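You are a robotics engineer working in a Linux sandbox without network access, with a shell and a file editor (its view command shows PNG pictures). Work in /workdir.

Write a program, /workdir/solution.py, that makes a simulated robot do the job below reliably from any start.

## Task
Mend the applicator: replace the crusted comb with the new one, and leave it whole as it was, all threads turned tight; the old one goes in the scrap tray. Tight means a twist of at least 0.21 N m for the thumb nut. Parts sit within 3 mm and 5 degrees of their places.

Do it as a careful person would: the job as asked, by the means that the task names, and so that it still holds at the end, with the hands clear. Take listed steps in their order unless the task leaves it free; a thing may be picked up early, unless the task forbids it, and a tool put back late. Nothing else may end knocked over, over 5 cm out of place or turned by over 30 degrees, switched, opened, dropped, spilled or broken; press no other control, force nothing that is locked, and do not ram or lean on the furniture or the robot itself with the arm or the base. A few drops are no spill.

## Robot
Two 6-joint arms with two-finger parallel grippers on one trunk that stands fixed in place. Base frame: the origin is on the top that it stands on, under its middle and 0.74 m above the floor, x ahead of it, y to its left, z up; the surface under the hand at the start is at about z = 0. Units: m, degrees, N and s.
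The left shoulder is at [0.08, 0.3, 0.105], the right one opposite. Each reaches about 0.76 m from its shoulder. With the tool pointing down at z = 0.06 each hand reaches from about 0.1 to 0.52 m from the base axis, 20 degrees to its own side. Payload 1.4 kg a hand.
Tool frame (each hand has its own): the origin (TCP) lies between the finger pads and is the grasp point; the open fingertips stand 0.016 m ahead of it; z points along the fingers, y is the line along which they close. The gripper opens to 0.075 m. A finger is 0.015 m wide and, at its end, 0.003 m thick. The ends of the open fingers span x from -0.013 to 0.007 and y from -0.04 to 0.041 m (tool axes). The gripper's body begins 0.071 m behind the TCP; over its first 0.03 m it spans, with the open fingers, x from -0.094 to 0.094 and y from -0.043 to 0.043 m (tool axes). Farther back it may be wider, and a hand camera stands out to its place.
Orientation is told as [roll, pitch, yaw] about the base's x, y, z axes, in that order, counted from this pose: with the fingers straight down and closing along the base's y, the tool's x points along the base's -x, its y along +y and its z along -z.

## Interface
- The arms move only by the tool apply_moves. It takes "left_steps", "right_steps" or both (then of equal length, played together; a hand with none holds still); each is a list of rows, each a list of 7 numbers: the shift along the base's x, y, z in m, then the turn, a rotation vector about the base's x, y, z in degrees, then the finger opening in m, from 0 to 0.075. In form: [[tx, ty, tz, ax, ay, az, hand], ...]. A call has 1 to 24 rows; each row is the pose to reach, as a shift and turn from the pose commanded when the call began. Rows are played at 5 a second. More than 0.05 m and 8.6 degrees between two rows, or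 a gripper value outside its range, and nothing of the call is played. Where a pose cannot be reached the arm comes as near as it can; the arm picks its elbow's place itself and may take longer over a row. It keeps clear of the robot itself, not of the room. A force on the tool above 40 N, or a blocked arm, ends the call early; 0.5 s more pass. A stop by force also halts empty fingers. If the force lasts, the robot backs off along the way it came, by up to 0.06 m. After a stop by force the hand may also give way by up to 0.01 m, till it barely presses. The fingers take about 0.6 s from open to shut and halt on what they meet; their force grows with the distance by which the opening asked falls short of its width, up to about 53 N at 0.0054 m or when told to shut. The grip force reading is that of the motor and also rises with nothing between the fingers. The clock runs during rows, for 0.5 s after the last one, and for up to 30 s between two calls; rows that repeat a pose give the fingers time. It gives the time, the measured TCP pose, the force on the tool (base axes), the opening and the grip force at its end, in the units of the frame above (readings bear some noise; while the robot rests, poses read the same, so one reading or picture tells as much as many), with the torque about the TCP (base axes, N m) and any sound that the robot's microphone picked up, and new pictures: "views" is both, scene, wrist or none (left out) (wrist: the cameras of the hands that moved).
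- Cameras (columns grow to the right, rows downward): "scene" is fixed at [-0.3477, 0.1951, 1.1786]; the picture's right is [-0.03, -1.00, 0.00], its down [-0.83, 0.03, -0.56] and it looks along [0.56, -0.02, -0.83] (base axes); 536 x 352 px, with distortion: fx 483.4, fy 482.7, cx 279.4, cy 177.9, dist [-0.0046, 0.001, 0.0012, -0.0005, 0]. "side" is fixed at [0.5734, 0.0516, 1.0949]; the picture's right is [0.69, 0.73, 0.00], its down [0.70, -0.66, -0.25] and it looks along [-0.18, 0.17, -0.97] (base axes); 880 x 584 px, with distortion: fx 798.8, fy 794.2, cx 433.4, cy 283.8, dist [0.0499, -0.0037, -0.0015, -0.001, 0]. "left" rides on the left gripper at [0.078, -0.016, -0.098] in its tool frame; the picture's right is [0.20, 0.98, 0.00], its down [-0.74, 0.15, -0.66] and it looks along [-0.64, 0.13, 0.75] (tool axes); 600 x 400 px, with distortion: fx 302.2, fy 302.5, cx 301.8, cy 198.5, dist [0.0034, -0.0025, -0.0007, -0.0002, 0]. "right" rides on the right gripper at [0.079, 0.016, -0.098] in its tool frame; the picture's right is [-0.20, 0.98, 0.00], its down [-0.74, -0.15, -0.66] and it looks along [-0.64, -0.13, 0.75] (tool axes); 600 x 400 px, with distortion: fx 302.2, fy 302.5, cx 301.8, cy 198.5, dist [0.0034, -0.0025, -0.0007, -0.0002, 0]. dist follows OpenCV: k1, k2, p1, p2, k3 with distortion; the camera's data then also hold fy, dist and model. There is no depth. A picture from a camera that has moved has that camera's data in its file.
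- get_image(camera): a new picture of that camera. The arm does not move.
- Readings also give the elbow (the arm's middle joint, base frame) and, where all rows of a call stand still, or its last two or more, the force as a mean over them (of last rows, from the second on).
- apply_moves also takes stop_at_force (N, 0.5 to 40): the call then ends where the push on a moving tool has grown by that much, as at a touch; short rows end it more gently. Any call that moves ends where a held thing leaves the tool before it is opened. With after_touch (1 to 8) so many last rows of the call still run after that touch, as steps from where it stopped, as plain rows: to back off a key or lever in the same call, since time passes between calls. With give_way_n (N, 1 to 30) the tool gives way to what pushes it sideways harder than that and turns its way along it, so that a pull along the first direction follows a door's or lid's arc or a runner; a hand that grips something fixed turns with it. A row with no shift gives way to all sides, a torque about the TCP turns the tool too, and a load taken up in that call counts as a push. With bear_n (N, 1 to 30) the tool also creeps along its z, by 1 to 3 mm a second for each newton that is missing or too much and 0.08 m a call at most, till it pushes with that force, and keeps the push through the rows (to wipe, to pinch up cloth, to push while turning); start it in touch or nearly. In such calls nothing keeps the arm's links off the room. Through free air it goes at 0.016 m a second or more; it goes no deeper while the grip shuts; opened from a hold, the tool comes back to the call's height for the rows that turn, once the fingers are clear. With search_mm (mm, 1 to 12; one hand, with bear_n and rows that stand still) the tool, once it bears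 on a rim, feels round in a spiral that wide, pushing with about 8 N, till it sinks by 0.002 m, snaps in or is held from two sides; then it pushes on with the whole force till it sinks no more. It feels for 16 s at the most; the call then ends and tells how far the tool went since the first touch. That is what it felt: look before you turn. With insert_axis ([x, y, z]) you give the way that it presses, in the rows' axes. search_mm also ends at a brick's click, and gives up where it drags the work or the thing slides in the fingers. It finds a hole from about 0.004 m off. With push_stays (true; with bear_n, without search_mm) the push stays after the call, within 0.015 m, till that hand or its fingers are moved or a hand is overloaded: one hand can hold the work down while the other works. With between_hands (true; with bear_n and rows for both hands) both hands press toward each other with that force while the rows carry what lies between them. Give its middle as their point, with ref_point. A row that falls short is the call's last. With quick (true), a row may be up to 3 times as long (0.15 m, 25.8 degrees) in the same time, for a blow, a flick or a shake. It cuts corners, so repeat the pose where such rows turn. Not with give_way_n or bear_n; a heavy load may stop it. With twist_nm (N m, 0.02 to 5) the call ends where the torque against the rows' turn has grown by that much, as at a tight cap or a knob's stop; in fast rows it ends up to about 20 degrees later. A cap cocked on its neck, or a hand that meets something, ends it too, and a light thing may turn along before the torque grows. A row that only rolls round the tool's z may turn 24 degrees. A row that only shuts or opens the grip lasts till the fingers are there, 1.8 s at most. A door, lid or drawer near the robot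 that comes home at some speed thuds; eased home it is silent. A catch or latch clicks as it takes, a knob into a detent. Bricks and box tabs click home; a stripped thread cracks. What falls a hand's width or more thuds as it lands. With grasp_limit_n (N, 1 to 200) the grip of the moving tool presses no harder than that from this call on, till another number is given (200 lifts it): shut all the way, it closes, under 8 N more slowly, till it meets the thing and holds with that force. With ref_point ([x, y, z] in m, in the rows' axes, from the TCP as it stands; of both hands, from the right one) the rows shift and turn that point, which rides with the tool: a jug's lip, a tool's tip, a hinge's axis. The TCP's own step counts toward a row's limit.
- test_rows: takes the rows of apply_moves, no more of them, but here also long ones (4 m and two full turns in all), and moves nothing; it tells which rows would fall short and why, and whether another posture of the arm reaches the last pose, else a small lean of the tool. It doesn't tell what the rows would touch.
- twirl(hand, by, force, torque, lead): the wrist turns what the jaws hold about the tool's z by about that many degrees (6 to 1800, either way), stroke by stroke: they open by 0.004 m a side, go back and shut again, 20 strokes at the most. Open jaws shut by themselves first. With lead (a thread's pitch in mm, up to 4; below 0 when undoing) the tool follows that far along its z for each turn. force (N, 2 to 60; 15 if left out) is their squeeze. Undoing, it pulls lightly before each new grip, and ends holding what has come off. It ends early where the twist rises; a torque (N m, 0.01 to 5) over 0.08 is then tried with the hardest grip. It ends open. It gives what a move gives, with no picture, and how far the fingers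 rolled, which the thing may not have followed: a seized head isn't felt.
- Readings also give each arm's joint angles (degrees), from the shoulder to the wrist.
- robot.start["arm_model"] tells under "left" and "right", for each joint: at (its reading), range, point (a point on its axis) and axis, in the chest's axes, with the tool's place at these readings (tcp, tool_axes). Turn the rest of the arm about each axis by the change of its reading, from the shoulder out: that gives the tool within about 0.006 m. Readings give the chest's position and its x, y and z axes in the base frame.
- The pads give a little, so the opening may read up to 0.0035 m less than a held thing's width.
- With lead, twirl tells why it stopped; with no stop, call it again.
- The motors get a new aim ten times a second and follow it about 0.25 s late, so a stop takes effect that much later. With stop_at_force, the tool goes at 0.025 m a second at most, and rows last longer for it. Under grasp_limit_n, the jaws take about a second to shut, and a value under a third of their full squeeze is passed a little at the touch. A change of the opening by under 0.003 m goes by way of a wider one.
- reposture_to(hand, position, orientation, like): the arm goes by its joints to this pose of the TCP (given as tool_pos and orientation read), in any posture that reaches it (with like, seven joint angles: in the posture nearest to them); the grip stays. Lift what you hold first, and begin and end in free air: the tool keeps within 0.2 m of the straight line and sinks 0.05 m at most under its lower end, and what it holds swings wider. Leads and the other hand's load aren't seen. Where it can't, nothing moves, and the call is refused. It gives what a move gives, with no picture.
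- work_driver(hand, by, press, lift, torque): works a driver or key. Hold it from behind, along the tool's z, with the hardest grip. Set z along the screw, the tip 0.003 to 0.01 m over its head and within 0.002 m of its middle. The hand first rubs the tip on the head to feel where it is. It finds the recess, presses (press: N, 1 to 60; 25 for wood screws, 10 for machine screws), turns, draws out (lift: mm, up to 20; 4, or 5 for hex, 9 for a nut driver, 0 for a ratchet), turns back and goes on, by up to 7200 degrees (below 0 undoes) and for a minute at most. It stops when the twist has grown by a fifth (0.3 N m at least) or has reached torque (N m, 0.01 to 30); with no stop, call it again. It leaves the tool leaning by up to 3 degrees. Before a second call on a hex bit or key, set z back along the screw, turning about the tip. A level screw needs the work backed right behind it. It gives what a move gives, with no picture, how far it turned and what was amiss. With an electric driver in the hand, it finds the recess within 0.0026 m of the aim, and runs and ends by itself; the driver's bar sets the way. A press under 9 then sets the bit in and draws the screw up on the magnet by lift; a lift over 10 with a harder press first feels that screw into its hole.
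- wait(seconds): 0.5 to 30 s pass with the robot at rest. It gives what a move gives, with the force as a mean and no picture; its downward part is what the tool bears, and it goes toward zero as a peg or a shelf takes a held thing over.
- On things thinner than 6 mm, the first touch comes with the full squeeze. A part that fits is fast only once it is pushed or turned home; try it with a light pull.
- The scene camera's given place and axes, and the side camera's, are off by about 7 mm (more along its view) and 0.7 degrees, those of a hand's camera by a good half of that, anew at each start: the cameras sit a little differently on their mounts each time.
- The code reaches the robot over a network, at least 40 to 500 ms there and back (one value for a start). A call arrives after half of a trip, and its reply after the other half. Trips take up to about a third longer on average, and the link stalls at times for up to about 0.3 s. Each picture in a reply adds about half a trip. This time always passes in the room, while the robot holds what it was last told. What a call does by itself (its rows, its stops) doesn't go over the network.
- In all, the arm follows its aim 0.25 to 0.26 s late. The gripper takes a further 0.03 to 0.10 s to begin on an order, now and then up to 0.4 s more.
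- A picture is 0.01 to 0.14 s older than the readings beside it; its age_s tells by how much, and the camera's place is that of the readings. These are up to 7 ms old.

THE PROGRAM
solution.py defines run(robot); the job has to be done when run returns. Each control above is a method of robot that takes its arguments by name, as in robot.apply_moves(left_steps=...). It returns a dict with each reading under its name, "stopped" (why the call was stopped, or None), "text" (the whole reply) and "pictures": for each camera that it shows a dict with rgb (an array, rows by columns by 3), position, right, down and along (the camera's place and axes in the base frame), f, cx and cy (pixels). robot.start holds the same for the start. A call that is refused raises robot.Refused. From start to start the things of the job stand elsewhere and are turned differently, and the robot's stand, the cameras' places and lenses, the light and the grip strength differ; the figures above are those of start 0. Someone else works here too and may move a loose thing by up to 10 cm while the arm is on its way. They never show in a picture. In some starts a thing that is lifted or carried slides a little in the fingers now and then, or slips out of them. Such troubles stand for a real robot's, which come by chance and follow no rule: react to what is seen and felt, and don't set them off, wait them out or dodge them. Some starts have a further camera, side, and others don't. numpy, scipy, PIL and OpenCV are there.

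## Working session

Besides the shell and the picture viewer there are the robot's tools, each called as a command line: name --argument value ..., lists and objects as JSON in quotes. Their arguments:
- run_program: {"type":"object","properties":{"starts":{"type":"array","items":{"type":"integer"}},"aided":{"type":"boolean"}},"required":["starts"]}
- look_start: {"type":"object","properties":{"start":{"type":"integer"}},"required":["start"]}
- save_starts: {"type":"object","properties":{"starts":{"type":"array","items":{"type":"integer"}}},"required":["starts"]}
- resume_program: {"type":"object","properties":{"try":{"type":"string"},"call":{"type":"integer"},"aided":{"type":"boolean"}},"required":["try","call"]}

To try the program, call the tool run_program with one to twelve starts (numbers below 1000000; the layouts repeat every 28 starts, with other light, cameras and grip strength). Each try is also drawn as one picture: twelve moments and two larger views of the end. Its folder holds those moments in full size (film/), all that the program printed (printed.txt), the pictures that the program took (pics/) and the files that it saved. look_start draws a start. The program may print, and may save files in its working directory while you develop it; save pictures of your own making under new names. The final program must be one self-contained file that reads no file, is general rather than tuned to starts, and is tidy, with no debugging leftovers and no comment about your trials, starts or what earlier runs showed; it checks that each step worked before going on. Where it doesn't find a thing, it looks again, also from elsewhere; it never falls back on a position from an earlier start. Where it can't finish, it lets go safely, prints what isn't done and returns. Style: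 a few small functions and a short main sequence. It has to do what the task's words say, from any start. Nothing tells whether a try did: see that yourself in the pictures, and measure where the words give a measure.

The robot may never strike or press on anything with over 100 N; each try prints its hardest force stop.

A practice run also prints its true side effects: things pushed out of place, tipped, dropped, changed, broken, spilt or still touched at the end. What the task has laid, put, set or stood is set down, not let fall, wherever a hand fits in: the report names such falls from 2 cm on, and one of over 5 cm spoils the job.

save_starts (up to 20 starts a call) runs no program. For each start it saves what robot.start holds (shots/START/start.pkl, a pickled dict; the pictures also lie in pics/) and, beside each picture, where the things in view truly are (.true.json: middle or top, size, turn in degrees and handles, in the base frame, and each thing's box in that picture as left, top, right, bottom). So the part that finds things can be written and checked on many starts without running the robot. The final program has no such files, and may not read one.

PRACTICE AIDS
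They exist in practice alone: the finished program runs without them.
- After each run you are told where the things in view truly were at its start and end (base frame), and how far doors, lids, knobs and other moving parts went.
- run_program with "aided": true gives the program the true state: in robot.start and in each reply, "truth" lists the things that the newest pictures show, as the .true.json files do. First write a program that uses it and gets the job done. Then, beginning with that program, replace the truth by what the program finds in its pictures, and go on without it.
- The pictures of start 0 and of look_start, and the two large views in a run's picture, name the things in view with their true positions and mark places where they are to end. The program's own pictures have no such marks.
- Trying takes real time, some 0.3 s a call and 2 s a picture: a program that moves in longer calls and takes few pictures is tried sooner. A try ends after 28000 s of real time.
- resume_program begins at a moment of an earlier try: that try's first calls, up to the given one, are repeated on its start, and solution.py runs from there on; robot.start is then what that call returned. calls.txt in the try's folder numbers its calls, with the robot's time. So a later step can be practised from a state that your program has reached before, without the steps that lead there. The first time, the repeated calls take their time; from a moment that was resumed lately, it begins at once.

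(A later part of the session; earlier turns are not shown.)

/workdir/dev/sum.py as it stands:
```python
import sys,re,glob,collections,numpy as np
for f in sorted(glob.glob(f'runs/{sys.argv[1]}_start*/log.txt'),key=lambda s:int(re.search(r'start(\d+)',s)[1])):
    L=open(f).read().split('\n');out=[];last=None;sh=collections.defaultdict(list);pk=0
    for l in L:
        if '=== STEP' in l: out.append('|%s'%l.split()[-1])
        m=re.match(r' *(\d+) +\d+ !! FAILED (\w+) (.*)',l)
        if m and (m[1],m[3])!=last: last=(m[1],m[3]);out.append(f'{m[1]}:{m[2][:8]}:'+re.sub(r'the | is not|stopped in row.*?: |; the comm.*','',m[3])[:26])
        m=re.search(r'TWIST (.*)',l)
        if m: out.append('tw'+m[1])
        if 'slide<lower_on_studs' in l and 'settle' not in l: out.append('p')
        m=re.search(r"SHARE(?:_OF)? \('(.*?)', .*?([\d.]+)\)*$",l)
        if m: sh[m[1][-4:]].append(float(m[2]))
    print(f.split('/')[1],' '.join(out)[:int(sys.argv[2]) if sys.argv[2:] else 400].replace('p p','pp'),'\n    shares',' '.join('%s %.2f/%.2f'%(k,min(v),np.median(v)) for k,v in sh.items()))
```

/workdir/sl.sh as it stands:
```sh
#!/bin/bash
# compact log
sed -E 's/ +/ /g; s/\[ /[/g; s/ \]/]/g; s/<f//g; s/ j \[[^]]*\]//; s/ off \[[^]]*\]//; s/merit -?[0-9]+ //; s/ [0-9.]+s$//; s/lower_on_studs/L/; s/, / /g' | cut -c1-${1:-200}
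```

```bash
cd /workdir && cat src/c_job.py
```

```text
# ---------------------------------------------------------------- the bench

# How unsure a pose is, along and about the thing's own axes.
SPOTTED, LAID, SEATED = [9, 9, .2, .2, .2, 6], [4, 4, .2, .2, .2, 3], [.8, .8, .1, .1, .05, .5]
THREADED, IN_HAND = [.3, .3, 2, .3, .3, 0], np.array([3, 1, 3, 1.5, 3, 1])
TUMBLED, ASKEW = [6, 6, 6, 10, 8, 6], [2, 2, 2, 3, 3, 2]

# The y and z where a part is pinched and its width there; and the turns that leave it looking the same.
GRIPS = {COMB: (29, 16, 10), BAR: (0, 12, 26), NUT: (0, 12.5, 29.5)}
TWINS = {COMB: flat(yaw=[0]), BAR: flat(yaw=[0, 180]), NUT: flat(yaw=range(0, 360, 15))}


class Bench:
    """The things and the arms: finding, looking, and getting about without touching anything."""

    def __init__(self, robot):
        self.robot, self.belief = robot, Belief()
        thing = partial(Thing, self.belief)
        self.arms = [Arm(robot, side, self.belief) for side in ('left', 'right')]
        self.worker = self.busy = self.arms[0]
        self.body, self.fitting = thing('applicator', BODY), thing('fitting', FITTING, 'brass')
        self.old = thing('crusted comb', COMB, 'grey', flat(z=COMB_SEAT))
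        self.new = thing('new comb', COMB, 'orange', flat(z=COMB_SEAT))
        self.bar = thing('clamp bar', BAR, 'dark', flat(z=BAR_SEAT))
        self.nuts = [thing(name, NUT, 'brass', flat(x, 0, THREAD_END)) for name, x in zip(('first nut', 'second nut'), STUDS)]
        self.tray, self.leaflet = thing('scrap tray', TRAY, 'red'), thing('leaflet', LEAFLET, 'white')
        feet = [[(x - a, y - b, 0), (x + a, y + b, top)] for x, y, _ in (arm.pivots[0] for arm in self.arms)
                for a, b, top in ((38, 102, 8), (42, 42, 150))]
        self.stand = thing('robot', Shape(feet, [(0, 0, 0, 45, 48), (-10, 0, 45, 900, 36)])).put(None, pose(), 0)
        self.things = [self.body, self.fitting, self.old, self.new, self.bar, *self.nuts, self.tray, self.leaflet, self.stand]
        self.earlier_camera = thing('camera')
        self.frames = {arm: arm.view(robot.start['pictures'][arm.side]) for arm in self.arms}
        self.fixed = [name for name in robot.start['pictures'] if name not in ('left', 'right')]
        self.views = [View(robot.start['pictures'][name]) for name in self.fixed]

    def standing(self, *but):
        return [t for t in self.things if t.rest is not None and t.parent not in self.arms and t not in but]

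    def assembly(self):
        return [t for t in self.standing() if self.body in (t, t.parent)]

    def group(self, thing):
        return self.assembly() if thing in self.assembly() else [thing]

    def distance(self, points, *but):
        return np.min([t.shape.distance(moved(inv(t.pose()), points)) for t in self.standing(*but)], 0)

    # ------------------------------------------------------------ getting about

    def clearance(self, arm, centres, radii, *but):
        """The room around each of the arm's spheres. The other arm makes way if it is out."""
        other = self.arms[self.arms[0] is arm]
        others, their_radii = other.spheres(other.parked if other is self.busy else other.q, WIDE)
        between = (cdist(centres.reshape(-1, 3), others) - their_radii).min(-1).reshape(centres.shape[:-1])
        return np.min([self.distance(centres, *but), between - 15, centres[..., 2]], 0) - radii

    def effort(self, arm, goals, opening, *but):
        """How awkward these tool poses are for the arm; infinite where it cannot take them."""
        lean, efforts = 180 - tilt_of(goals), np.full(goals.shape[:-2], np.inf)
        steep = lean < 47
        if steep.any():
            q = arm.solve(goals[steep])
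            centres, radii = arm.spheres(q, opening)
            room = (self.clearance(arm, centres, radii + 12 * (radii > 40), *but) * np.where(radii < 8, 8, 1)).min(-1)
            cramp = (1 - np.minimum(q - arm.low, arm.high - q) / [9, 9, 15, 3, 9, 15]).clip(0).sum(-1)
            effort = (30 - room).clip(0) + 8 * cramp + lean[steep] + abs(q - arm.q).max(-1) / 15
            efforts[steep] = np.where((room > 3) & (abs(gap(goals[steep], arm.pose(q=q))).max(-1) < .5), effort, np.inf)
        return efforts + 60 * (arm is not self.worker)

    def travel(self, arm, goal, opening=WIDE):
        """Goes to these joint angles by a way that keeps clear of everything. A loaded hand stays shut."""
        if arm is not self.busy:
            self.travel(self.busy, self.busy.parked)
        self.busy, opening = arm, 0 if arm.held else opening
        shares, best = np.linspace(0, 1, 25)[:, None], np.zeros((1, 3, 6))
        straight, bends = arm.q + shares * (goal - arm.q), np.sin(np.pi * shares ** [.5, 1, 2])
        for spread in (0, 14, 8, 5, 3):
            tries = np.r_[best, best + RANDOM.normal(0, spread, (30 * (spread > 0), 3, 6)) * [.4, 1, 1, .5, .1, .4]]
            paths = (straight + bends @ tries).clip(np.minimum(arm.low, arm.q), np.maximum(arm.high, arm.q))
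            centres, radii = arm.spheres(paths, max(arm.width, opening), arm.held)
            room = self.clearance(arm, centres, radii).min(-1)
            length = norm(np.diff(centres, axis=1), axis=-1).max(-1)
            pick = (length * (1 + ((30 - room[:, 1:]).clip(0) / 8) ** 3)).sum(1).argmin()
            best, room = tries[[pick]], room[pick]
            if room.min() > min(25, room[0] - 1, room[-1] - 1):
                break
        if room.min() < min(3, room[0] - 3):
            raise Failed('there is no clear way for the arm')
        arm.follow(paths[pick], 20 if arm.held else 30, opening)

    # ------------------------------------------------------------ measuring

    def fit(self, view, camera, things):
        blockers = [t for t in self.things if t.rest is not None and t not in (self.leaflet, self.stand)]
        return EdgeFit(view, camera, things, blockers)

    @staticmethod
    def holds(arm, thing):
        return -4 < arm.width - GRIPS[thing.shape][2] < 2.5

    def look(self, arm, thing=None):
        """Measures what the hand holds, and the thing. Fails if either is not where it was."""
        view, held = arm.view(), arm.held
        if held and not self.holds(arm, held):
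            raise Failed(f'the {held.name} is not in the hand')
        for doubt in (IN_HAND, 3 * IN_HAND) if held else ():
            if self.fit(view, arm.camera, [held.put(arm, held.local(), doubt)]).apply():
                break
        if thing:
            for part in self.group(thing):
                if part.parent:
                    part.put(part.parent, part.rest, part.doubt)
                elif part is not self.body:
                    self.belief.loosen(part.slot, part.doubt)
            if not self.fit(view, arm.camera, self.group(thing)).apply() or self.fit(view, arm.camera, [thing]).share() < .3:
                raise Failed(f'the {thing.name} is not where it was')
        return view

    def viewpoint(self, thing, heights=(135, 175), away_from=None):
        """The arm and the joint angles that show most of the thing."""
        place, choices = thing.pose(), []
        back, height, yaw = grid((0, .15, .3), heights, range(0, 360, 20)).T
        for arm in self.arms:
            x, y = (place[:2, 3] + back[:, None] * (arm.pivots[0, :2] - place[:2, 3])).T
            q = arm.solve(flat(x, y, height, yaw + RANDOM.uniform(0, 20)) @ DOWN)
            cameras, frame = arm.pose(q=q) @ arm.camera.local(), self.frames[arm]
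            points = moved(inv(cameras) @ place, thing.shape.marks[-1][2])
            merit = (frame.open[frame.index(frame.pixels(points))].mean(1) - points[..., 2].mean(1) / 600
                     - (25 - self.clearance(arm, *arm.spheres(q, WIDE)).min(-1)).clip(0) / 15 - .6 * (arm is not self.worker))
            merit -= .5 * self.hidden(cameras[:, :3, 3], thing.middle() + [0, 0, 5], *self.group(thing))
            if away_from:
                merit += norm((cameras - away_from.pose)[:, :3, 3], axis=1).clip(0, 130) / 300
            choices.append((merit.max(), arm, q[merit.argmax()]))
        return max(choices, key=lambda choice: choice[0])[1:]

    def inspect(self, *things):
        arm, q = self.viewpoint(things[0])
        self.travel(arm, q)
        for thing in things:
            self.look(arm, thing)

    # ------------------------------------------------------------ finding

    def hidden(self, points, eye, *but):
        return np.any([t.shape.hides(moved(inv(t.pose()), points), moved(inv(t.pose()), eye[None])[0])
                       for t in self.standing(*but)], 0)

    def vacant(self, thing, points, eye):
        """Whether the thing may be at these points: neither in another one nor in line with one of its colour."""
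        vacant = self.distance(points, *self.group(thing), self.tray) > 2
        for other in self.standing(*self.group(thing)):
            if other.colour == thing.colour:
                way, rays = other.middle() - eye, (points - eye) / norm(points - eye, axis=-1, keepdims=True)
                vacant &= norm(np.cross(rays, way), axis=-1) > 15 + norm(way) / 70
        return vacant

    def spot(self, thing, views, fallen=False):
        """The likeness and the pose of the thing's likeliest place, by its colours in all these pictures."""
        def possible(points):
            borne = not fallen or (points[..., 2] > 3) & (np.minimum(points[..., 2], self.distance(points, thing)) < 40)
            return self.vacant(thing, points, eye) & borne

        def scores(poses):
            likeness = np.mean([view.likeness(thing, poses) for view in views], 0)
            return likeness * possible(moved(poses, thing.shape.middle[None])[..., 0, :])
        eye, (colour, _, points) = views[0].pose[:3, 3], thing.shape.marks[0]
        cells = np.mgrid[-50:900:4., -650:750:4., :70 * fallen + 1:33].reshape(3, -1).T + [0, 0, points[:, 2].mean()]
        cells = cells[views[0].colour_at(thing.colour if colour == 'own' else colour, cells) > .5]
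        cells = cells[possible(cells) & ~self.hidden(cells, eye, *self.group(thing), self.tray)]
        if not len(cells):
            return 0, None
        tries = flat(yaw=RANDOM.uniform(0, 360, 6000))
        tries[:, :3, 3] = RANDOM.choice(cells, 6000) - moved(tries, RANDOM.choice(points, 6000)[:, None])[:, 0]
        tries[:, 2, 3] *= fallen
        tries = tries[np.argsort(-scores(tries))[:40]]
        for spread in (14, 14, 10, 10, 7, 7, 4, 4, 2)[::2 - fallen]:
            steps = RANDOM.normal(0, spread, (40, 40, 6)) * [1, 1, fallen, 0, .4 * fallen, .6]
            steps[:, :2] = [[0] * 6, [0] * 5 + [180]]
            near = tries[:, None] @ pose(steps[..., :3], steps[..., 3:])
            likeness = scores(near)
            tries = near[range(40), likeness.argmax(1)]
        return likeness.max(), tries[likeness.max(1).argmax()]

    def sightings(self, thing, views, least, fallen=False):
        found = sorted((self.spot(thing, [view], fallen) for view in views), key=lambda pair: -pair[0])
        return [place for likeness, place in found if likeness > least]

    def surveys(self):
        """Fresh pictures, each time with the arm somewhere else."""
        for stand in ((40, 230, -40), (-25, 220, -25), (-55, 250, -55), (15, 220, 15), (0, 300, -90)):
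            self.travel(self.worker, self.worker.raised(*stand))
            yield [self.worker.view(), *(View(self.robot.get_image(camera=name)['pictures'][name]) for name in self.fixed)]

    def make_out(self, thing, guesses, doubt, pictures):
        """Takes the guess at the thing's pose that fits best to these views and cameras. False if none does."""
        before, outcomes = self.belief.state(), []
        for guess in guesses:
            self.belief.restore(before)
            things = self.group(thing.put(None, guess, doubt))
            merits = [self.fit(*picture, things).apply() for picture in pictures]
            outcomes.append((sum(merits) * all(merits), guess, self.belief.state()))
        merit, thing.rest, after = max(outcomes, key=lambda outcome: outcome[0])
        self.belief.restore(after if merit else before)
        return merit > 0

    def recognise(self, thing, fallen):
        """Looks for the thing from above its supposed place; if it may have fallen, from two sides."""
        arm, q = self.viewpoint(thing)
        self.travel(arm, q)
        view = arm.view()
        for place in self.sightings(thing, [view], .3, fallen):
            if not fallen:
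                return self.make_out(thing, place @ flat(yaw=[0, 180]), SPOTTED, [(view, arm.camera)])
            views = []
            for _ in range(2):
                arm, q = self.viewpoint(thing.put(None, place, TUMBLED), (75, 105, 135, 175), *views)
                self.travel(arm, q)
                views.append(arm.view())
            self.earlier_camera.put(None, views[0].pose, [2, 2, 2, .7, .7, .7])
            turns = ATTITUDES if thing.shape is NUT else flat(yaw=[0, 180])
            for likeness, place in [self.spot(thing, views, True)]:
                return likeness > .25 and self.make_out(
                    thing, place @ pose(thing.shape.middle) @ turns @ pose(-thing.shape.middle), TUMBLED,
                    list(zip(views, (self.earlier_camera, arm.camera))))
        return False

    def find(self, thing, fallen=False):
        """Looks where the thing was; failing that, spots it from afar and makes sure of it from close by."""
        if thing.rest is not None and self.recognise(thing, fallen):
            return
        for views in self.surveys():
            for place in self.sightings(thing, views, .35, fallen)[:2]:
                if self.recognise(thing.put(None, place, SPOTTED), fallen):
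                    return
        raise Failed(f'the {thing.name} was not found')

    def survey(self):
        """Spots the leaflet, which is only in the way, and finds the tray, the applicator and the new comb."""
        for views in self.surveys():
            self.views += views
            for thing in (self.leaflet, self.body, self.tray, self.new):
                for place in self.sightings(thing, self.views, .5)[:1]:
                    thing.put(None, place, SPOTTED)
            if self.body.rest is not None and self.leaflet.rest is not None:
                break
        if self.body.rest is None:
            raise Failed('the applicator was not found')
        self.fitting.put(self.body, pose((0, 0, 30), (-90, 0, 0)), [.2, .5, .5, 0, 0, 0])
        for part in (self.old, self.bar):
            part.put(self.body, part.seat, SEATED)
        for nut, x in zip(self.nuts, STUDS):
            nut.put(self.body, flat(x, 0, NUT_SEAT), .2)
        for thing in (self.tray, self.body, self.new):
            self.find(thing)
```

```bash
cd /workdir && cat src/d_steps.py; cat build.sh dev/x2.py dev/head.py dev/tail.py
```

```text
# ---------------------------------------------------------------- the steps

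PINCH = 8  # how far ahead of the tool's origin the fingers pinch
OVER_RIB = 96  # the height from which the fingers clear the comb's rib
TIGHT, TIGHT_ENOUGH = .42, .3  # N m: the twist to aim for, and the least that surely is over the 0.21 asked
PROBES = [(0, 0)] * 3 + [(1.7 * np.cos(a), 1.7 * np.sin(a)) for a in np.radians([0, 120, 240, 60, 180, 300])]


class Job(Bench):
    """Taking parts, putting them down, and turning the nuts."""

    def __init__(self, robot):
        super().__init__(robot)
        self.shunned, self.tight, self.mishaps = [], [], 0

    # ------------------------------------------------------------ choosing

    def grasps(self, thing, plain):
        """Tool poses in the part's axes, and a cost for each. A plain grasp is upright and keeps a hole in view."""
        alongs, leans = ([0], range(-180, 180, 10)) if thing.shape is NUT else (range(-60, 61, 20), range(-32, 33, 8))
        if plain:
            alongs, leans = [0 if thing.shape is NUT else 20], [0]
        along, lean, yaw = grid(alongs, leans, (0, 180)).T
        grasps = flat(0, *GRIPS[thing.shape][:2], yaw) @ flat(-along) @ pitched(lean) @ flat(z=PINCH) @ DOWN
        return grasps, abs(along - 5) / 2

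    def gape(self, thing):
        return GRIPS[thing.shape][2] + (14 if thing.doubt is LAID or thing.shape is COMB else 9)

    def table_places(self, thing):
        """Poses on bare table near the applicator, and a cost for each. A nut is stood as upright as it can be."""
        x, y = self.body.pose()[:2, 3]
        places = flat(*RANDOM.uniform([100, y - 330, 0, 0], [x + 100, y + 330, 0, 360], (2500, 4)).T)
        points = moved(places, np.vstack([marks for _, _, marks in thing.shape.marks])[::2] * [1, 1, 0])
        bare = np.max([view.colour_at('table', points) for view in self.views], 0).mean(1)
        room = self.distance(points, thing).min(1)
        reach = norm(places[:, :2, 3] - self.worker.pivots[0, :2], axis=1)
        costs = norm(places[:, :2, 3] - (x, y), axis=1) / 15 + abs(reach - 290) / 8 + (45 - room).clip(0) + 100 * (1 - bare)
        costs += sum((100 - norm(places[:, :3, 3] - spot, axis=1)).clip(0) for spot in self.shunned)
        best = [i for i in np.argsort(costs) if room[i] > 8][:120]
        if thing in (self.bar, self.new):
            grasps, gape = self.grasps(thing, True)[0], self.gape(thing)
            later = self.effort(self.worker, self.body.pose() @ thing.seat @ grasps, gape, thing, *self.assembly())
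            costs[best] += (later + self.effort(self.worker, places[best, None] @ grasps, gape, thing)).min(1).clip(0, 300)
        tilts = np.array([0, -20, 20, -45, 45, -90, 90, -105, 105, 180] if thing.shape is NUT else [0])
        tilts = tilts[abs(tilts) < tilt_of(thing.pose()) + 10]
        return (thing.shape.grounded(places[best, None] @ pitched(tilts)).reshape(-1, 4, 4),
                (costs[best, None] + 3 * abs(tilts)).ravel())

    def tray_places(self, thing):
        x, y, yaw = grid((-10, 0, 10), (-10, 0, 10), (0, 180)).T
        return self.tray.pose() @ flat(x, y, TRAY_FLOOR, yaw) @ flat(y=-thing.shape.middle[1]), abs(x) + abs(y)

    def plan(self, thing, places, costs=0, mounting=False):
        """The easiest arm, grasp and place for moving the part; None if there is none."""
        grasps, fuss = self.grasps(thing, mounting)
        fuss = fuss + RANDOM.uniform(0, 8 * self.mishaps, len(fuss))
        twins, best, choice = TWINS[NUT if thing.shape is NUT else COMB], np.inf, None
        for arm in [self.worker] if mounting else self.arms:
            taking = fuss + self.effort(arm, thing.pose() @ twins[:, None] @ grasps, self.gape(thing), *self.group(thing))
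            usable = [j for j in np.argsort(taking.min(0))[:40] if taking[:, j].min() < best]
            if usable and len(places):
                putting = self.effort(arm, places @ grasps[usable, None], self.gape(thing), thing, *self.assembly() * mounting)
                total = taking.min(0)[usable, None] + putting + costs
                j, i = np.unravel_index(total.argmin(), total.shape)
                twin = twins[taking[:, usable[j]].argmin()]
                if total[j, i] < best:
                    best, choice = total[j, i], (arm, twin @ grasps[usable[j]], places[i] @ inv(twin))
        return choice

    # ------------------------------------------------------------ carrying

    def reach_for(self, arm, thing, grasp):
        """Brings the open fingers around the part, and looks at each stage whether it is still there."""
        self.travel(arm, arm.solve(flat(z=50) @ thing.pose() @ grasp), self.gape(thing))
        for height in (22, 0, 0):
            self.look(arm, thing)
            arm.settle(flat(z=height) @ thing.pose() @ grasp)

    def take(self, arm, thing):
        arm.grip(0)
        if not self.holds(arm, thing):
            raise Failed(f'the fingers missed the {thing.name}')
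        arm.held = thing.put(arm, inv(arm.pose()) @ thing.pose(), IN_HAND)
        arm.rise(np.clip(STUD_TOP + 20 - thing.pose()[2, 3], 15, 45), 8)
        self.look(arm)

    def release(self, arm, parent, rest, doubt):
        thing, arm.held = arm.held.put(parent, rest, doubt), None
        arm.grip(self.gape(thing))
        arm.rise(45)

    def set_down(self, arm, place):
        """Lays the held part on the table or in the tray, if the place looks free from just above it."""
        thing = arm.held
        self.travel(arm, arm.solve(flat(z=45) @ place @ inv(thing.local())))
        view = self.look(arm)
        ground = moved(flat(*place[:2, 3], 0, yaw_of(place)), thing.shape.marks[1][2] * [1, 1, 0])
        ground = ground[~thing.shape.hides(moved(inv(thing.pose()), ground), (inv(thing.pose()) @ view.pose)[:3, 3], -4)]
        if view.share_of('red' if self.in_tray(place[:3, 3]) else 'table', ground) < .6:
            self.shunned.append(place[:3, 3])
            raise Failed(f'the place for the {thing.name} is not free')
        arm.slide(flat(z=-3) @ place @ inv(thing.local()), 7)
        if moved(thing.pose(), thing.shape.points)[:, 2].min() > 12:
            self.shunned.append(place[:3, 3])
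            raise Failed(f'the {thing.name} did not come down')
        self.release(arm, None, flat(*(thing.pose() - place)[:2, 3]) @ place, LAID)
        if tilt_of(place) > 5:
            return self.find_again(thing)
        self.look(arm, thing)

    def lay_aside(self, arm):
        places, costs = self.table_places(arm.held)
        costs = costs + self.effort(arm, places @ inv(arm.held.local()), self.gape(arm.held))
        if not np.isfinite(costs).any():
            raise Failed(f'there is no place for the {arm.held.name}')
        self.set_down(arm, places[costs.argmin()])

    def carry(self, thing, choice=None):
        """Moves the part as planned, or else to a handy place on the table."""
        choice = choice or self.plan(thing, *self.table_places(thing))
        if not choice:
            raise Failed(f'no hand can get at the {thing.name}')
        arm, grasp, place = choice
        self.reach_for(arm, thing, grasp)
        self.take(arm, thing)
        self.set_down(arm, place)

    def lower_on_studs(self, arm, seat):
        """Lines the held part's holes up with the studs and lowers it to this pose on the body."""
        thing = arm.held

        def tool(x, y, z):
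            return self.body.pose() @ flat(x, y, z - seat[2, 3]) @ seat @ inv(thing.local())

        def press(x, y, z, pace):
            arm.slide(tool(x, y, z), pace)
            self.look(arm, self.body)
            return (inv(self.body.pose()) @ thing.pose())[2, 3]
        self.travel(arm, arm.solve(tool(0, -18 - thing.shape.points[:, 1].max(), STUD_TOP + 14)))
        self.look(arm, self.body)
        arm.settle(tool(0, 0, STUD_TOP + 11))
        self.look(arm, self.body)
        for x, y in PROBES:
            arm.slide(tool(x, y, STUD_TOP + 8), 5)
            if press(x, y, STUD_TOP - 9, 2) < STUD_TOP - 2.5 and press(x, y, seat[2, 3] - 5, 4) < seat[2, 3] + 2.3:
                return
            arm.allow_for(gap(arm.pose(), tool(x, y, STUD_TOP)) * [1, 1, 0, 0, 0, 1])
        raise Failed(f'the {thing.name} does not go on the studs')

    # ------------------------------------------------------------ turning the nuts

    def reach_for_nut(self, arm, nut, way):
        """Brings the fingers around the nut; gives the hand's yaws for its longest stroke (way 1: anticlockwise)."""
        for rows in (10, 8, 6, 4):
            yaws = np.arange(0, 360, 5)[:, None] + way * 23 * np.arange(rows + 1)
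            effort = self.effort(arm, self.body.pose() @ flat(nut.seat[0, 3], 0, 100, yaws) @ DOWN, 40, *self.assembly()).sum(1)
            if effort.min() < np.inf:
                self.reach_for(arm, nut, flat(0, 0, self.nut_grasp(nut) - nut.rest[2, 3], yaws[effort.argmin(), 0]) @ DOWN)
                return yaws[effort.argmin()]
        raise Failed(f'there is no room to turn the {nut.name}')

    @staticmethod
    def nut_grasp(nut):
        return max(nut.rest[2, 3] + GRIPS[NUT][1] + PINCH, OVER_RIB)

    def rolls(self, arm, nut, yaws, lead=PITCH):
        """Aims that follow the nut along its thread while the hand rolls through these yaws."""
        heights = self.nut_grasp(nut) + lead * (yaws - yaws[0]) / 360
        aims = arm.reading(arm.solve(self.body.pose() @ flat(nut.seat[0, 3], 0, heights, yaws) @ DOWN))
        middle = len(yaws) // 2
        aims[:, :3, :3] = (aims[middle] @ flat(yaw=yaws[middle] - yaws))[:, :3, :3]
        return aims

    def wind_back(self, arm, nut, aims):
        """Lets go of the nut and rolls back along these aims to the first."""
        now = norm(gap(aims, arm.aim)[:, 3:], axis=1).argmin()
        arm.play([arm.aim, *aims[now::-1]], self.gape(nut))
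        arm.allow_for(gap(arm.read, aims[0]) * [0, 0, 1, 0, 0, 0])

    def stroke(self, arm, nut, aims, squeeze):
        self.wind_back(arm, nut, aims)
        arm.play([aims[0], aims[0], *aims], [arm.opening] * 2 + [GRIPS[NUT][2] - squeeze] * len(aims))
        if not self.holds(arm, nut):
            raise Failed(f'the fingers missed the {nut.name}')

    def unscrew(self, arm, nut):
        """Turns the nut until a light pull takes it along, and lifts it off."""
        yaws = self.reach_for_nut(arm, nut, 1)
        for count in range(int(12 * 360 / np.ptp(yaws))):
            aims = self.rolls(arm, nut, yaws)
            self.stroke(arm, nut, aims, 12 if count < 2 else 5)
            nut.put(self.body, flat(z=min(PITCH * np.ptp(yaws) / 360, THREAD_END - nut.rest[2, 3])) @ nut.rest, THREADED)
            if nut.rest[2, 3] > THREAD_END - .1:
                height = arm.read[2, 3]
                arm.play(flat(z=[4, 8, 12]) @ aims[-1])
                if arm.read[2, 3] > height + 6:
                    nut.put(self.body, flat(z=arm.read[2, 3] - height) @ nut.rest, THREADED)
                    return self.take(arm, nut)
                arm.play([aims[-1]])
        raise Failed(f'the {nut.name} does not come off')

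    def twist(self, arm, nut, yaws):
        """Turns the nut by small steps with the hardest grip. Gives the twist that it took, beyond the wrist's friction."""
        self.wind_back(arm, nut, self.rolls(arm, nut, yaws))
        aims, twists = self.rolls(arm, nut, yaws[0] - 4 * np.arange(1, 18)), []
        arm.play(aims[[0, 1, 2, 2, 2]])
        friction = max(arm.torque, 0)
        arm.grip(0)
        for aim in aims[3:]:
            arm.play([aim] * 3)
            twists.append(arm.torque - friction)
            if twists[-1] > TIGHT or len(twists) > 3 and max(twists) < .12:
                break
        return max(twists) * self.holds(arm, nut)

    def screw_down(self, nut):
        """Runs the nut down with a light grip, which slips once it is home, and then turns it tight."""
        arm = self.worker
        yaws = self.reach_for_nut(arm, nut, -1)
        for _ in range(int(10 * 360 / np.ptp(yaws))):
            self.stroke(arm, nut, self.rolls(arm, nut, yaws, 3 * PITCH if nut.rest[2, 3] > THREAD_END - 2 else PITCH), 3)
            self.look(arm, nut)
            nut.put(self.body, flat(nut.seat[0, 3], 0, np.clip(nut.local()[2, 3], NUT_SEAT, THREAD_END)), THREADED)
            if nut.rest[2, 3] < NUT_SEAT + 1.2 and self.twist(arm, nut, yaws) > TIGHT_ENOUGH:
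                self.tight.append(nut)
                arm.grip(self.gape(nut))
                return arm.rise(40)
        raise Failed(f'the {nut.name} does not run down its thread')

    # ------------------------------------------------------------ mishaps

    def in_tray(self, points):
        return (abs(moved(inv(self.tray.pose()), np.atleast_2d(points))[:, :2]) < TRAY.points[:, :2].max(0)).all()

    def find_again(self, thing):
        """Finds a part that fell or was moved, and notes whether it lies on its studs, flat, or askew."""
        def apart(a, b):
            return norm(moved(a, thing.shape.points) - moved(b, thing.shape.points), axis=-1).max(-1)
        former = flat(*thing.pose()[:2, 3], 0, yaw_of(thing.pose()))
        self.find(thing.put(None, former, TUMBLED), fallen=True)
        twins = thing.pose() @ TWINS[thing.shape]
        place = twins[norm(gap(twins, former)[:, 3:], axis=1).argmin()]
        level = flat(*place[:2, 3], TRAY_FLOOR * self.in_tray(place[:3, 3]), yaw_of(place))
        if apart(twins, self.body.pose() @ thing.seat).min() < (9 if thing.shape is NUT else 5):
            thing.put(self.body, thing.seat, THREADED if thing.shape is NUT else SEATED)
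        elif apart(place, level) < 7:
            thing.put(None, level, LAID)
        else:
            thing.put(None, place, ASKEW)

    def free_hand(self):
        """Lays aside what the hand still holds, or else opens it, and takes it up out of the way."""
        arm = self.busy
        if arm.held and not self.holds(arm, arm.held):
            arm.held.put(None, arm.held.pose(), TUMBLED)
            arm.held = None
        if not arm.held and arm.opening < arm.width - 1:
            arm.grip(min(arm.width + 9, WIDE))
        arm.rise(np.clip(135 - arm.pose()[2, 3], 1, 50), 8)
        if arm.held:
            self.look(arm)
            self.lay_aside(arm)

    def see_to(self, step, thing):
        """Repeats a step till it tells that it is done. After a mishap it first finds the part again."""
        mishap, self.mishaps = None, 0
        for _ in range(10):
            try:
                if mishap:
                    self.free_hand()
                    if thing is self.old:
                        self.find(self.tray)
                    self.find_again(thing)
                    mishap = None
                if step(thing):
                    return
            except Failed as failure:
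                mishap, self.mishaps = failure, self.mishaps + 1
        raise mishap or Failed(f'the {thing.name} cannot be brought to its place')

    # ------------------------------------------------------------ steps: each gets one move further, or tells that it is done

    def take_off(self, thing):
        if thing.parent is self.body and thing.shape is NUT:
            self.unscrew(self.worker, thing)
            return self.lay_aside(self.worker)
        if thing.doubt is LAID and not self.in_tray(thing.middle()):
            return True
        self.carry(thing)

    def scrap(self, thing):
        if thing.parent is None and self.in_tray(thing.middle()):
            self.inspect(self.tray, thing)
            if self.in_tray(moved(thing.pose(), thing.shape.points)):
                return True
        self.carry(thing, self.plan(thing, *self.tray_places(thing)))

    def put_on(self, thing):
        if thing.parent is self.body:
            if thing.shape is NUT and thing not in self.tight:
                return self.screw_down(thing)
            self.inspect(self.body, thing)
            return True
        seats = self.body.pose() @ thing.seat @ TWINS[NUT if thing.shape is NUT else COMB]
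        choice = self.plan(thing, seats, mounting=True)
        if not choice:
            return self.carry(thing)
        arm, grasp, seat = choice
        seat = inv(self.body.pose()) @ seat
        self.reach_for(arm, thing, grasp)
        self.take(arm, thing)
        self.lower_on_studs(arm, seat)
        self.release(arm, self.body, thing.seat, THREADED if thing.shape is NUT else SEATED)
#!/bin/bash
# usage: build.sh dev/xN.py [checkpoint]
cd /workdir; (cat src/a_core.py src/b_arm.py src/c_job.py src/d_steps.py dev/tail.py; echo "RESUME = '$2'"; cat dev/head.py $1) > solution.py
def steps(job):
    return [(job.take_off, t) for t in (*job.nuts, job.bar)] + [(job.scrap, job.old)] + [(job.put_on, t) for t in (job.new, job.bar, *job.nuts[::-1])]
def main(job, first):
    if not first: job.survey()
    for k, step in enumerate(steps(job), 1):
        if k >= first: checkpoint(job, k); log('=== STEP', k); job.see_to(*step)
    job.travel(job.busy, job.busy.parked)
import sys, types
_m = types.ModuleType('sol'); sys.modules['sol'] = _m
for _c in (Arm, Belief, Thing, View, Shape, Spy): _c.__module__ = 'sol'; setattr(_m, _c.__name__, _c)
def named(n): return globals()[n]
named.__module__ = 'sol'; _m.named = named
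_names = {id(globals()[n]): n for n in 'BODY FITTING COMB BAR NUT TRAY LEAFLET'.split()}
Shape.__reduce_ex__ = lambda s, p: (named, (_names[id(s)],)) if id(s) in _names else object.__reduce_ex__(s, p)
def begin(robot):
    spy = Spy(robot)
    if RESUME:
        job = Job.__new__(Job); job.__dict__ = pickle.load(open(RESUME, 'rb')); job.robot = spy
        for a in job.arms: a.robot = spy
        CALLS[0] = int(RESUME[-7:-4]); return job, int(RESUME[-14:-12])
    job = Job(spy)
    for u in robot.start.get('truth', ()):
        if u['name'] == 'clamp bar': job.A = flat(*(1000 * np.array(u['centre'][:2])), 0, u['yaw'])
    return job, 0
def _fix(t, st):
    t.__dict__ = st
    for d in (SPOTTED, LAID, SEATED, THREADED, TUMBLED, ASKEW):
        if isinstance(t.doubt, list) and t.doubt == d: t.doubt = d
Thing.__setstate__ = _fix
def run(robot):
    import traceback
    try: main(*begin(robot))
    except Exception as e: log(traceback.format_exc()); print('FAIL', repr(e)[:150])


# ================================================================ development hooks
import pickle, time, os
np.set_printoptions(suppress=True, linewidth=200, precision=1)
LOGF = open('log.txt', 'w'); CALLS = [0]; PICS = [0]; LASTTRUTH = [None]; BENCH = [None]; T0 = time.time(); SIMT = [0]
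def log(*a): print('%3d %5.0f' % (CALLS[0], SIMT[0]), *a, file=LOGF, flush=True)
class Spy:
    def __init__(s, robot): s.r = robot; s.start = robot.start; s.Refused = robot.Refused
    def __getstate__(s): return {}
    def apply_moves(s, **k): CALLS[0] += 1; r = s.r.apply_moves(**k); SIMT[0] = r['t']; return r
    def wait(s, **k): CALLS[0] += 1; return s.r.wait(**k)
    def get_image(s, **k):
        CALLS[0] += 1; r = s.r.get_image(**k); LASTTRUTH[0] = r.get('truth'); return r
def wrap(cls, name):
    def deco(f):
        old = getattr(cls, name); setattr(cls, name, lambda *a, **k: f(old, *a, **k))
    return deco
@wrap(View, '__init__')
def _(old, s, p): old(s, p); s.picture = p; s.call = CALLS[0]
View.__getstate__ = lambda s: (s.picture, s.pose, s.open)
def _set(s, st): s.__init__(st[0]); s.pose, s.open = st[1:]
View.__setstate__ = _set
@wrap(Arm, 'play')
def _(old, s, aims, *a, **k):
    import sys
    err = None
    try: old(s, aims, *a, **k)
    except Failed as e: err = e
    r = s.reply; h = s.side
    f = sys._getframe(2); names = []
    while f and len(names) < 3:
        if f.f_code.co_name not in ('follow', '_', '<lambda>'): names.append(f.f_code.co_name)
        f = f.f_back
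    log(h[0], '<'.join(names), len(aims), 'at', s.pose()[:3, 3], 'err', gap(s.read, aims[-1]), 'F', r[h + '_force'], 'Mz', r[h + '_moment'][2], 'w %.1f' % s.width, r[h + '_finger_force'], 'j', s.q[3:], k or '', r['stopped'] or '',
        {k: v for k, v in r.items() if not k.startswith(('left_', 'right_', 'left joints', 'right joints', 'chest', 't', 'pictures', 'stopped'))} or '')
    if err: raise err
@wrap(EdgeFit, 'best')
def _(old, s):
    t = time.process_time(); before = s.belief.mean.copy(); r = old(s); v = s.view
    state = r[2] if r[2] is not None else before
    th = s.things[0]; arm = s.camera.parent
    if th.doubt is TUMBLED: return r
    d = gap(inv(arm.pose(state)) @ th.pose(state), inv(arm.pose(before)) @ th.pose(before))
    edges = s.visible(state); n = sum(map(len, edges))
    log('   fit', th.name, len(s.things), 'n', n, 'merit %.0f share %.2f' % r[:2], 'change', d, 'local', gap(th.local(state) @ (DOWN if th.parent else pose()), pose()) if th.name != 'fingers' else state[s.camera.slot], 'off', state[arm.offsets], '%.1fs' % (time.process_time() - t))
    if not hasattr(v, 'im'): v.im = cv2.resize(v.picture['rgb'][..., ::-1], None, fx=2, fy=2, interpolation=cv2.INTER_CUBIC)
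    if n:
        for u in s.project(edges, state): cv2.circle(v.im, tuple(np.round(((u + .5) * 2 - .5) * 16).astype(int).tolist()), 14, (0, 255, 255) if r[1] > .42 else (255, 0, 255), -1, cv2.LINE_AA, 4)
    cv2.imwrite('fit%03d.jpg' % v.call, v.im)
    return r
def traced(cls, *names):
    for name in names:
        def f(old, s, *a, name=name, **k):
            log('>', name, *[x.name for x in a if isinstance(x, Thing)]); t = time.process_time()
            try: return old(s, *a, **k)
            except Failed as e: log('!! FAILED', name, e); raise
        if hasattr(cls, name): wrap(cls, name)(f)
traced(Bench, 'find', 'recognise')
traced(Job, 'reach_for', 'take', 'unscrew', 'set_down', 'lower_on_studs', 'screw_down', 'free_hand', 'plan', 'take_off', 'scrap', 'put_on', 'find_again')
def shown(cls, name, f):
    def g(old, s, *a, **k): r = old(s, *a, **k); log('   ' + name.upper(), f(s, r, *a)); return r
    wrap(cls, name)(g)
shown(Job, 'twist', lambda s, r, *a: round(r, 2))
shown(EdgeFit, 'share', lambda s, r: (s.things[0].name, round(r, 2)))
shown(View, 'share_of', lambda s, r, c, p: (c, len(p), round(r, 2)))
shown(Bench, 'spot', lambda s, r, t, v, *a: (t.name, len(v), round(r[0], 2), r[1] is not None and gap(r[1], pose())))
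shown(Job, 'find_again', lambda s, r, t: (t.name, t.middle(), 'tilt', tilt_of(t.pose()).round(), t.doubt[2], [(u['centre'], u['tilt']) for u in LASTTRUTH[0] or () if u['name'][-3:] == t.name[-3:]]))
@wrap(Bench, 'look')
def _(old, s, arm, thing=None):
    try: return old(s, arm, thing)
    finally:
        t = arm.held or thing
        if DATA and hasattr(arm, 'last'):
            p = dict(arm.last.picture); p['rgb'] = cv2.imencode('.png', p['rgb'])[1]
            pickle.dump(dict(picture=p, open=np.packbits(arm.last.open), camera=arm.camera.pose(), tool=arm.pose(), read=arm.read, q=arm.q, width=arm.width, truth=LASTTRUTH[0], held=arm.held and arm.held.name, thing=thing and thing.name,
                things={u.name: (u.pose(), getattr(u.parent, 'name', u.parent and 'arm')) for u in s.things if u.rest is not None}), open('data%03d.pkl' % CALLS[0], 'wb'))
        if LASTTRUTH[0] and hasattr(s, 'A'):
            mine = inv(s.body.pose()) @ t.pose(); out = []
            for u in LASTTRUTH[0]:
                if u['name'][-3:] == t.name[-3:] and (u['name'] == t.name or t.shape is NUT):
                    T = inv(s.A) @ flat(*(1000 * np.array(u['centre'])), u['yaw']) @ flat(0, 6 * (t.shape is COMB), -500 * u['size'][2]); out.append((norm((T - mine)[:3, 3]), T, u['tilt']))
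            if out:
                _, T, tilt = min(out, key=lambda o: o[0]); log('   TRUTH', t.name, T[:3, 3], yaw_of(T).round(), tilt, 'mine', mine[:3, 3], yaw_of(mine).round(1))
DATA = False
@wrap(Arm, 'view')
def _(old, s, *a): s.last = old(s, *a); return s.last
def checkpoint(job, k):
    views, job.views = job.views, job.views[:5]
    pickle.dump(job.__dict__, open('ck%02d_call%03d.pkl' % (k, CALLS[0]), 'wb')); job.views = views
```

```bash
cd /workdir && python dev/sum.py 017 200 | head -120; cat dev/sub.py dev/c3.py lg.sh
```

```text
017_start2 |1 |2 |3 |4 |5 pp pp pp pp p 196:lower_on:new comb does not go on st p |6 258:lower_on:applicator where it was 291:lower_on:applicator where it was p 324:lower_on:applicator where it was 358:lower 
    shares  nut 0.56/0.68 able 0.91/1.00  bar 0.59/0.79 comb 0.54/0.65 red 1.00/1.00 tray 0.87/0.87 ator 0.00/0.49
017_start5 |1 |2 |3 |4 |5 143:set_down:new comb did not come down 148:set_down:new comb did not come down 202:lower_on:applicator where it was 237:lower_on:applicator where it was 245:set_down:new comb where it  
    shares  nut 0.59/0.66 able 1.00/1.00  bar 0.51/0.57 comb 0.43/0.80 red 1.00/1.00 tray 0.85/0.85 ator 0.00/0.65
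017_start6 |1 |2 |3 |4 |5 pp |6 188:lower_on:applicator where it was 223:lower_on:applicator where it was 256:lower_on:applicator where it was 293:lower_on:applicator where it was 329:lower_on:applicator where  
    shares  nut 0.53/0.71 able 1.00/1.00  bar 0.53/0.72 comb 0.67/0.77 red 1.00/1.00 tray 0.83/0.83 ator 0.00/0.48
017_start7 |1 45:set_down:held thing left tool 54:take_off:no hand can get at first n 62:take_off:no hand can get at first n 71:take_off:no hand can get at first n 80:take_off:no hand can get at first n 88:take_ 
    shares  nut 0.60/0.61
017_start11 |1 |2 |3 |4 |5 163:lower_on:applicator where it was 197:lower_on:applicator where it was 232:lower_on:applicator where it was 264:lower_on:applicator where it was 296:lower_on:applicator where it was  
    shares  nut 0.55/0.67 able 1.00/1.00  bar 0.59/0.62 comb 0.67/0.80 red 1.00/1.00 tray 0.84/0.84 ator 0.00/0.29
017_start13 |1 |2 |3 |4 |5 170:lower_on:applicator where it was 203:lower_on:applicator where it was 233:lower_on:applicator where it was 263:lower_on:applicator where it was 268:set_down:new comb did not come do 
    shares  nut 0.52/0.67 able 1.00/1.00  bar 0.59/0.66 comb 0.62/0.76 red 1.00/1.00 tray 0.84/0.84 ator 0.00/0.64
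017_start14 |1 |2 |3 |4 |5 p |6 p 193:lower_on:applicator where it was p 226:lower_on:applicator where it was p 259:lower_on:applicator where it was p 295:lower_on:applicator where it was p 329:lower_on:applicato 
    shares  nut 0.61/0.69 able 0.95/1.00  bar 0.44/0.78 comb 0.66/0.78 red 1.00/1.00 tray 0.89/0.89 ator 0.00/0.53
017_start20 |1 |2 |3 |4 |5 140:lower_on:applicator where it was 173:lower_on:applicator where it was 208:lower_on:applicator where it was 244:lower_on:applicator where it was 277:lower_on:applicator where it was  
    shares  nut 0.59/0.62 able 0.97/1.00  bar 0.62/0.68 comb 0.62/0.80 red 1.00/1.00 tray 0.87/0.87 ator 0.43/0.69
def sub(path, *pairs):
    s=open(path).read()
    for a,b in pairs:
        assert s.count(a)==1,(path,a,s.count(a))
        s=s.replace(a,b)
    open(path,'w').write(s)
import sys,glob,os
os.makedirs('tmp/x',exist_ok=True);src=open('solution.py').read();ck=os.path.abspath(glob.glob(sys.argv[1])[0]);os.chdir('tmp/x');exec(src)
job=Job.__new__(Job);job.__dict__=pickle.load(open(ck,'rb'))
exec(sys.stdin.read())
#!/bin/bash
# lg.sh run_start from to [width]
awk -v a=$2 -v b=$3 '$1>=a && $1<=b' /workdir/runs/$1/log.txt | /workdir/sl.sh ${4:-150}
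```

```bash
cd /workdir && ./lg.sh 017_start20 128 141 190; ./lg.sh 017_start2 140 166 190 | grep -v "^... *[0-9]* l "
```

```text
128 287 fit new comb 1 n 327 share 0.82 change [0.4 0.4 0.1 0.3 -0.2 -0.1] local [189.8 -41.6 -0. -0.1 0.2 59.2]
128 287 SHARE ('new comb' np.float64(0.82))
128 287 TRUTH new comb [288.9 -78.1 0.] 149.0 0 mine [289.4 -84.3 -0.5] 148.7
129 289 l slide<settle<reach_for 2 at [175. -10.6 25.7] err [-0.1 -1.1 1.7 -0.4 -0.4 0.2] F [-0.7 -0.6 0.7] Mz -0.01 w 23.5 0.1 
130 289 fit new comb 1 n 313 share 0.80 change [0.5 0.4 0.2 0.2 0. -0.1] local [190.5 -41.4 -0. 0. 0.2 59.3]
130 289 SHARE ('new comb' np.float64(0.8))
130 289 TRUTH new comb [288.9 -78.1 0.] 149.0 0 mine [289.2 -83.5 -0.5] 148.8
131 291 l slide<settle<reach_for 1 at [176.2 -9.7 25.2] err [0.4 -0.3 1.2 -0.6 -0.2 0.3] F [-0.4 0.1 -0.9] Mz 0.02 w 23.5 0.0 
131 291 > take new comb
132 292 l grip<take 1 at [175.7 -9.7 24.8] err [-0.1 -0.3 0.8 -0.3 -0.2 0.] F [0.2 1.2 -0.9] Mz -0.01 w 9.5 55.7 
133 294 l slide<rise<take 6 at [176.4 -9.2 63.2] err [0.6 0.4 -6.5 0.4 0.3 0.2] F [0.1 -1.1 -0.8] Mz 0.01 w 9.5 55.9 
134 294 fit new comb 1 n 203 share 0.82 change [-0.3 -0. -0.5 0. 0.2 0.3] local [-19.9 28.8 24.5 -0.5 0.5 -179.7]
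134 294 TRUTH new comb [287.9 -78.1 38.] 149.0 0 mine [288.8 -83.1 38.1] 148.8
134 294 > L
136 303 l travel<L 30 at [248.6 229.8 119.6] err [-0.6 1.2 -2.7 0.9 0.4 -0.2] F [3.1 -1.1 1.0] Mz -0.08 w 9.5 55.7 
137 303 fit new comb 1 n 202 share 0.77 change [0. 0.1 -0. 0.1 -0. 0.] local [-19.9 28.8 24.5 -0.5 0.6 -179.7]
137 303 fit applicator 2 n 213 share 0.55 change [2. 1.4 -1.2 -0.3 1. -0.5] local [271.7 248.7 -0.1 -0.1 -0.1 -89.5]
137 303 SHARE ('applicator' np.float64(0.69))
137 303 TRUTH new comb [-1. -52. 96.] 0.0 2 mine [-2.4 -51.5 94.6] -0.8
138 306 l slide<settle<L 4 at [299.2 229.2 116.1] err [-1.9 -0.1 -3.1 0.6 0.4 -0.1] F [-2.0 0.2 -3.0] Mz 0.05 w 9.5 55.8 
139 307 l slide<settle<L 1 at [301.2 229.2 118.2] err [0.1 -0.1 -1. 0.3 0.2 0.1] F [-1.5 0.2 -2.0] Mz -0.01 w 9.5 56.1 
140 307 fit new comb 1 n 203 share 0.77 change [0. -0.1 0. -0.3 0.1 -0.1] local [-19.8 28.8 24.5 -0.6 0.2 -179.8]
140 307 fit applicator 2 n 205 share 0.41 change [-0.6 -1. -0.2 0.1 -0.1 0.2] local [271.7 248.7 -0.1 -0.1 -0.1 -89.3]
140 307 TRUTH new comb [0.9 -1. 96.] 1.0 1 mine [0.1 0.1 94.2] 0.2
140 307 !! FAILED L the applicator is not where it was
140 307 !! FAILED put_on the applicator is not where it was
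140 307 > free_hand
141 309 l slide<riseree_hand 2 at [302.8 229.1 133.4] err [1.6 -0.1 -1.6 0.1 -0.3 -0.] F [-1.4 0.0 -1.8] Mz -0.01 w 9.5 56.0 
140 279 > take new comb
143 282 fit new comb 1 n 231 share 0.54 change [-0.5 -0.4 0.3 0.1 0.1 -0.3] local [-42.1 29.3 54.9 49.6 0. 172.7]
143 282 TRUTH new comb [408.7 -8.3 28.] -153.0 3 mine [432.8 -0. 26.4] -153.3
143 282 > set_down
145 286 fit new comb 1 n 229 share 0.52 change [0.1 -0.2 -0.2 0.2 0.1 -0.] local [-42. 29.1 54.7 49.7 -0.3 172.7]
145 286 TRUTH new comb [234.4 92.2 41.] 165.0 3 mine [257.4 85.9 34.2] 164.8
145 286 SHARE_OF ('table' 16 np.float64(0.91))
149 291 fit new comb 1 n 412 share 0.52 change [2.6 1.8 5. -1.3 0.1 0.6] local [406.1 -63.7 -0.1 -0.2 -0.1 74.]
149 291 SHARE ('new comb' np.float64(0.56))
149 291 TRUTH new comb [237.4 94.2 0.] 165.0 0 mine [259.9 87. -0.2] 164.7
149 291 > put_on new comb
149 291 > plan new comb
149 291 > reach_for new comb
151 294 fit new comb 1 n 251 share 0.53 change [0.7 -3.4 1.4 0.3 0. 0.1] local [403.7 -62.2 -0.1 -0.1 -0.1 74.4]
151 294 SHARE ('new comb' np.float64(0.54))
151 294 TRUTH new comb [237.4 94.2 0.] 165.0 0 mine [258.6 84.3 -0.1] 165.1
154 296 fit new comb 1 n 324 share 0.65 change [-2.1 1.7 -1.6 0.2 -0.1 -0.] local [404.6 -64.7 -0. -0.1 -0. 74.6]
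154 296 SHARE ('new comb' np.float64(0.65))
154 296 TRUTH new comb [237.4 94.2 0.] 165.0 0 mine [261.1 85.2 -0.1] 165.3
157 298 fit new comb 1 n 314 share 0.64 change [0.6 -1. 0.7 0.2 -0.1 0.1] local [403.8 -63.9 -0.1 -0.1 0.1 74.5]
157 298 SHARE ('new comb' np.float64(0.64))
157 298 TRUTH new comb [237.4 94.2 0.] 165.0 0 mine [260.3 84.3 -0.1] 165.2
158 300 > take new comb
161 303 fit new comb 1 n 199 share 0.71 change [-0.3 0.1 -0.6 -0.1 -0.2 0.] local [-19.7 28.9 22.8 0.4 0.1 -179.9]
161 303 TRUTH new comb [237.4 94.2 43.] 165.0 0 mine [260.5 84.3 42.] 165.1
161 303 > L
164 311 fit new comb 1 n 200 share 0.63 change [0. 0.1 0.7 -0.7 0.3 -0.1] local [-19.7 29. 23.5 0. -0.9 -180.]
164 311 fit applicator 2 n 177 share 0.51 change [2.7 4.8 0.2 -0.5 0.9 -1.1] local [322.1 197.3 -0.1 -0.3 0.1 -90.4]
164 311 SHARE ('applicator' np.float64(0.65))
164 311 TRUTH new comb [17.1 -50. 95.] -1.0 2 mine [-3.8 -48.1 94.2] -1.4
```

```bash
cd /workdir; grep -n "new comb" runs/017_start2/log.txt | head -24 | cut -c1-210; ls runs/017_start2 | head -50 | tr '\n' ' '
```

```text
20:  4     3    SPOT ('new comb', 1, np.float32(0.61), array([ 334.6, -262.8,    0. ,    0. ,    0. ,  115.8]))
21:  4     3    SPOT ('new comb', 1, np.float32(0.94), array([ 322.9, -205.9,    0. ,    0. ,    0. ,  -62.9]))
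22:  4     3    SPOT ('new comb', 1, 0, False)
23:  4     3    SPOT ('new comb', 1, np.float32(0.61), array([ 333.6, -262.8,    0. ,    0. ,    0. ,  115.8]))
24:  4     3    SPOT ('new comb', 1, np.float32(0.94), array([ 322.3, -206.1,    0. ,    0. ,    0. ,  -63.4]))
39:  8    12 > find new comb
40:  8    12 > recognise new comb
43: 10    20    SPOT ('new comb', 1, np.float32(0.81), array([ 317. , -265.5,    0. ,    0. ,    0. ,  -66.7]))
44: 10    20    fit new comb 1 n 381 merit 43 share 0.45 change [-64.  -28.   -4.3   0.4  -2.5   0.3] local [ 289.9 -271.9    0.    -0.     0.   -62.2] off [-0.4 -0.5  0.2  1.9 -2.1  4.5] 0.6s
45: 10    20    fit new comb 1 n 428 merit 90 share 0.52 change [  0.8  -7.5 -19.5  -3.4  -0.7  -1. ] local [ 312.4 -252.9    0.    -0.     0.   113.5] off [-0.1  0.8  0.3  2.5 -2.4  0.7] 0.6s
243:128   261 > put_on new comb
244:128   261 > plan new comb
245:128   261 > plan new comb
246:128   261 > reach_for new comb
248:131   270    fit new comb 1 n 362 merit 138 share 0.68 change [-3.1  2.2 -4.   0.9 -1.6 -1. ] local [ 318.5 -242.4    0.    -0.     0.1  115.6] off [ 0.   0.5 -0.6  3.8 -2.4  2.9] 0.5s
249:131   270    SHARE ('new comb', np.float64(0.68))
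250:131   270    TRUTH new comb [415.6  -4.4   0. ] -154.0 0 mine [439.8   1.9  -1. ] -153.6
254:135   274    fit new comb 1 n 393 merit 108 share 0.57 change [-0.2  0.6 -0.4  0.2 -0.  -0.1] local [ 319.1 -242.2    0.    -0.     0.1  115.6] off [ 0.   0.5 -0.6  3.9 -2.4  2.9] 0.5s
255:135   274    SHARE ('new comb', np.float64(0.57))
256:135   274    TRUTH new comb [415.6  -4.4   0. ] -154.0 0 mine [439.5   2.6  -1. ] -153.6
260:139   277    fit new comb 1 n 380 merit 112 share 0.59 change [ 0.4  0.1  0.2  0.1 -0.  -0. ] local [ 319.1 -241.9    0.    -0.     0.2  115.6] off [ 0.   0.5 -0.6  3.8 -2.4  2.9] 0.5s
261:139   277    SHARE ('new comb', np.float64(0.59))
262:139   277    TRUTH new comb [415.6  -4.4   0. ] -154.0 0 mine [439.2   2.6  -1. ] -153.6
264:140   279 > take new comb
calls.txt ck01_call010.pkl ck02_call049.pkl ck03_call089.pkl ck04_call107.pkl ck05_call128.pkl ck06_call240.pkl film film.png fit000.jpg fit002.jpg fit006.jpg fit008.jpg fit010.jpg fit012.jpg fit014.jpg fit016.jpg fit043.jpg fit045.jpg fit049.jpg fit051.jpg fit054.jpg fit056.jpg fit083.jpg fit085.jpg fit089.jpg fit091.jpg fit094.jpg fit097.jpg fit101.jpg fit103.jpg fit107.jpg fit109.jpg fit111.jpg fit115.jpg fit119.jpg fit121.jpg fit125.jpg fit127.jpg fit128.jpg fit131.jpg fit135.jpg fit139.jpg fit143.jpg fit145.jpg fit149.jpg fit151.jpg fit154.jpg fit157.jpg fit161.jpg 
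```

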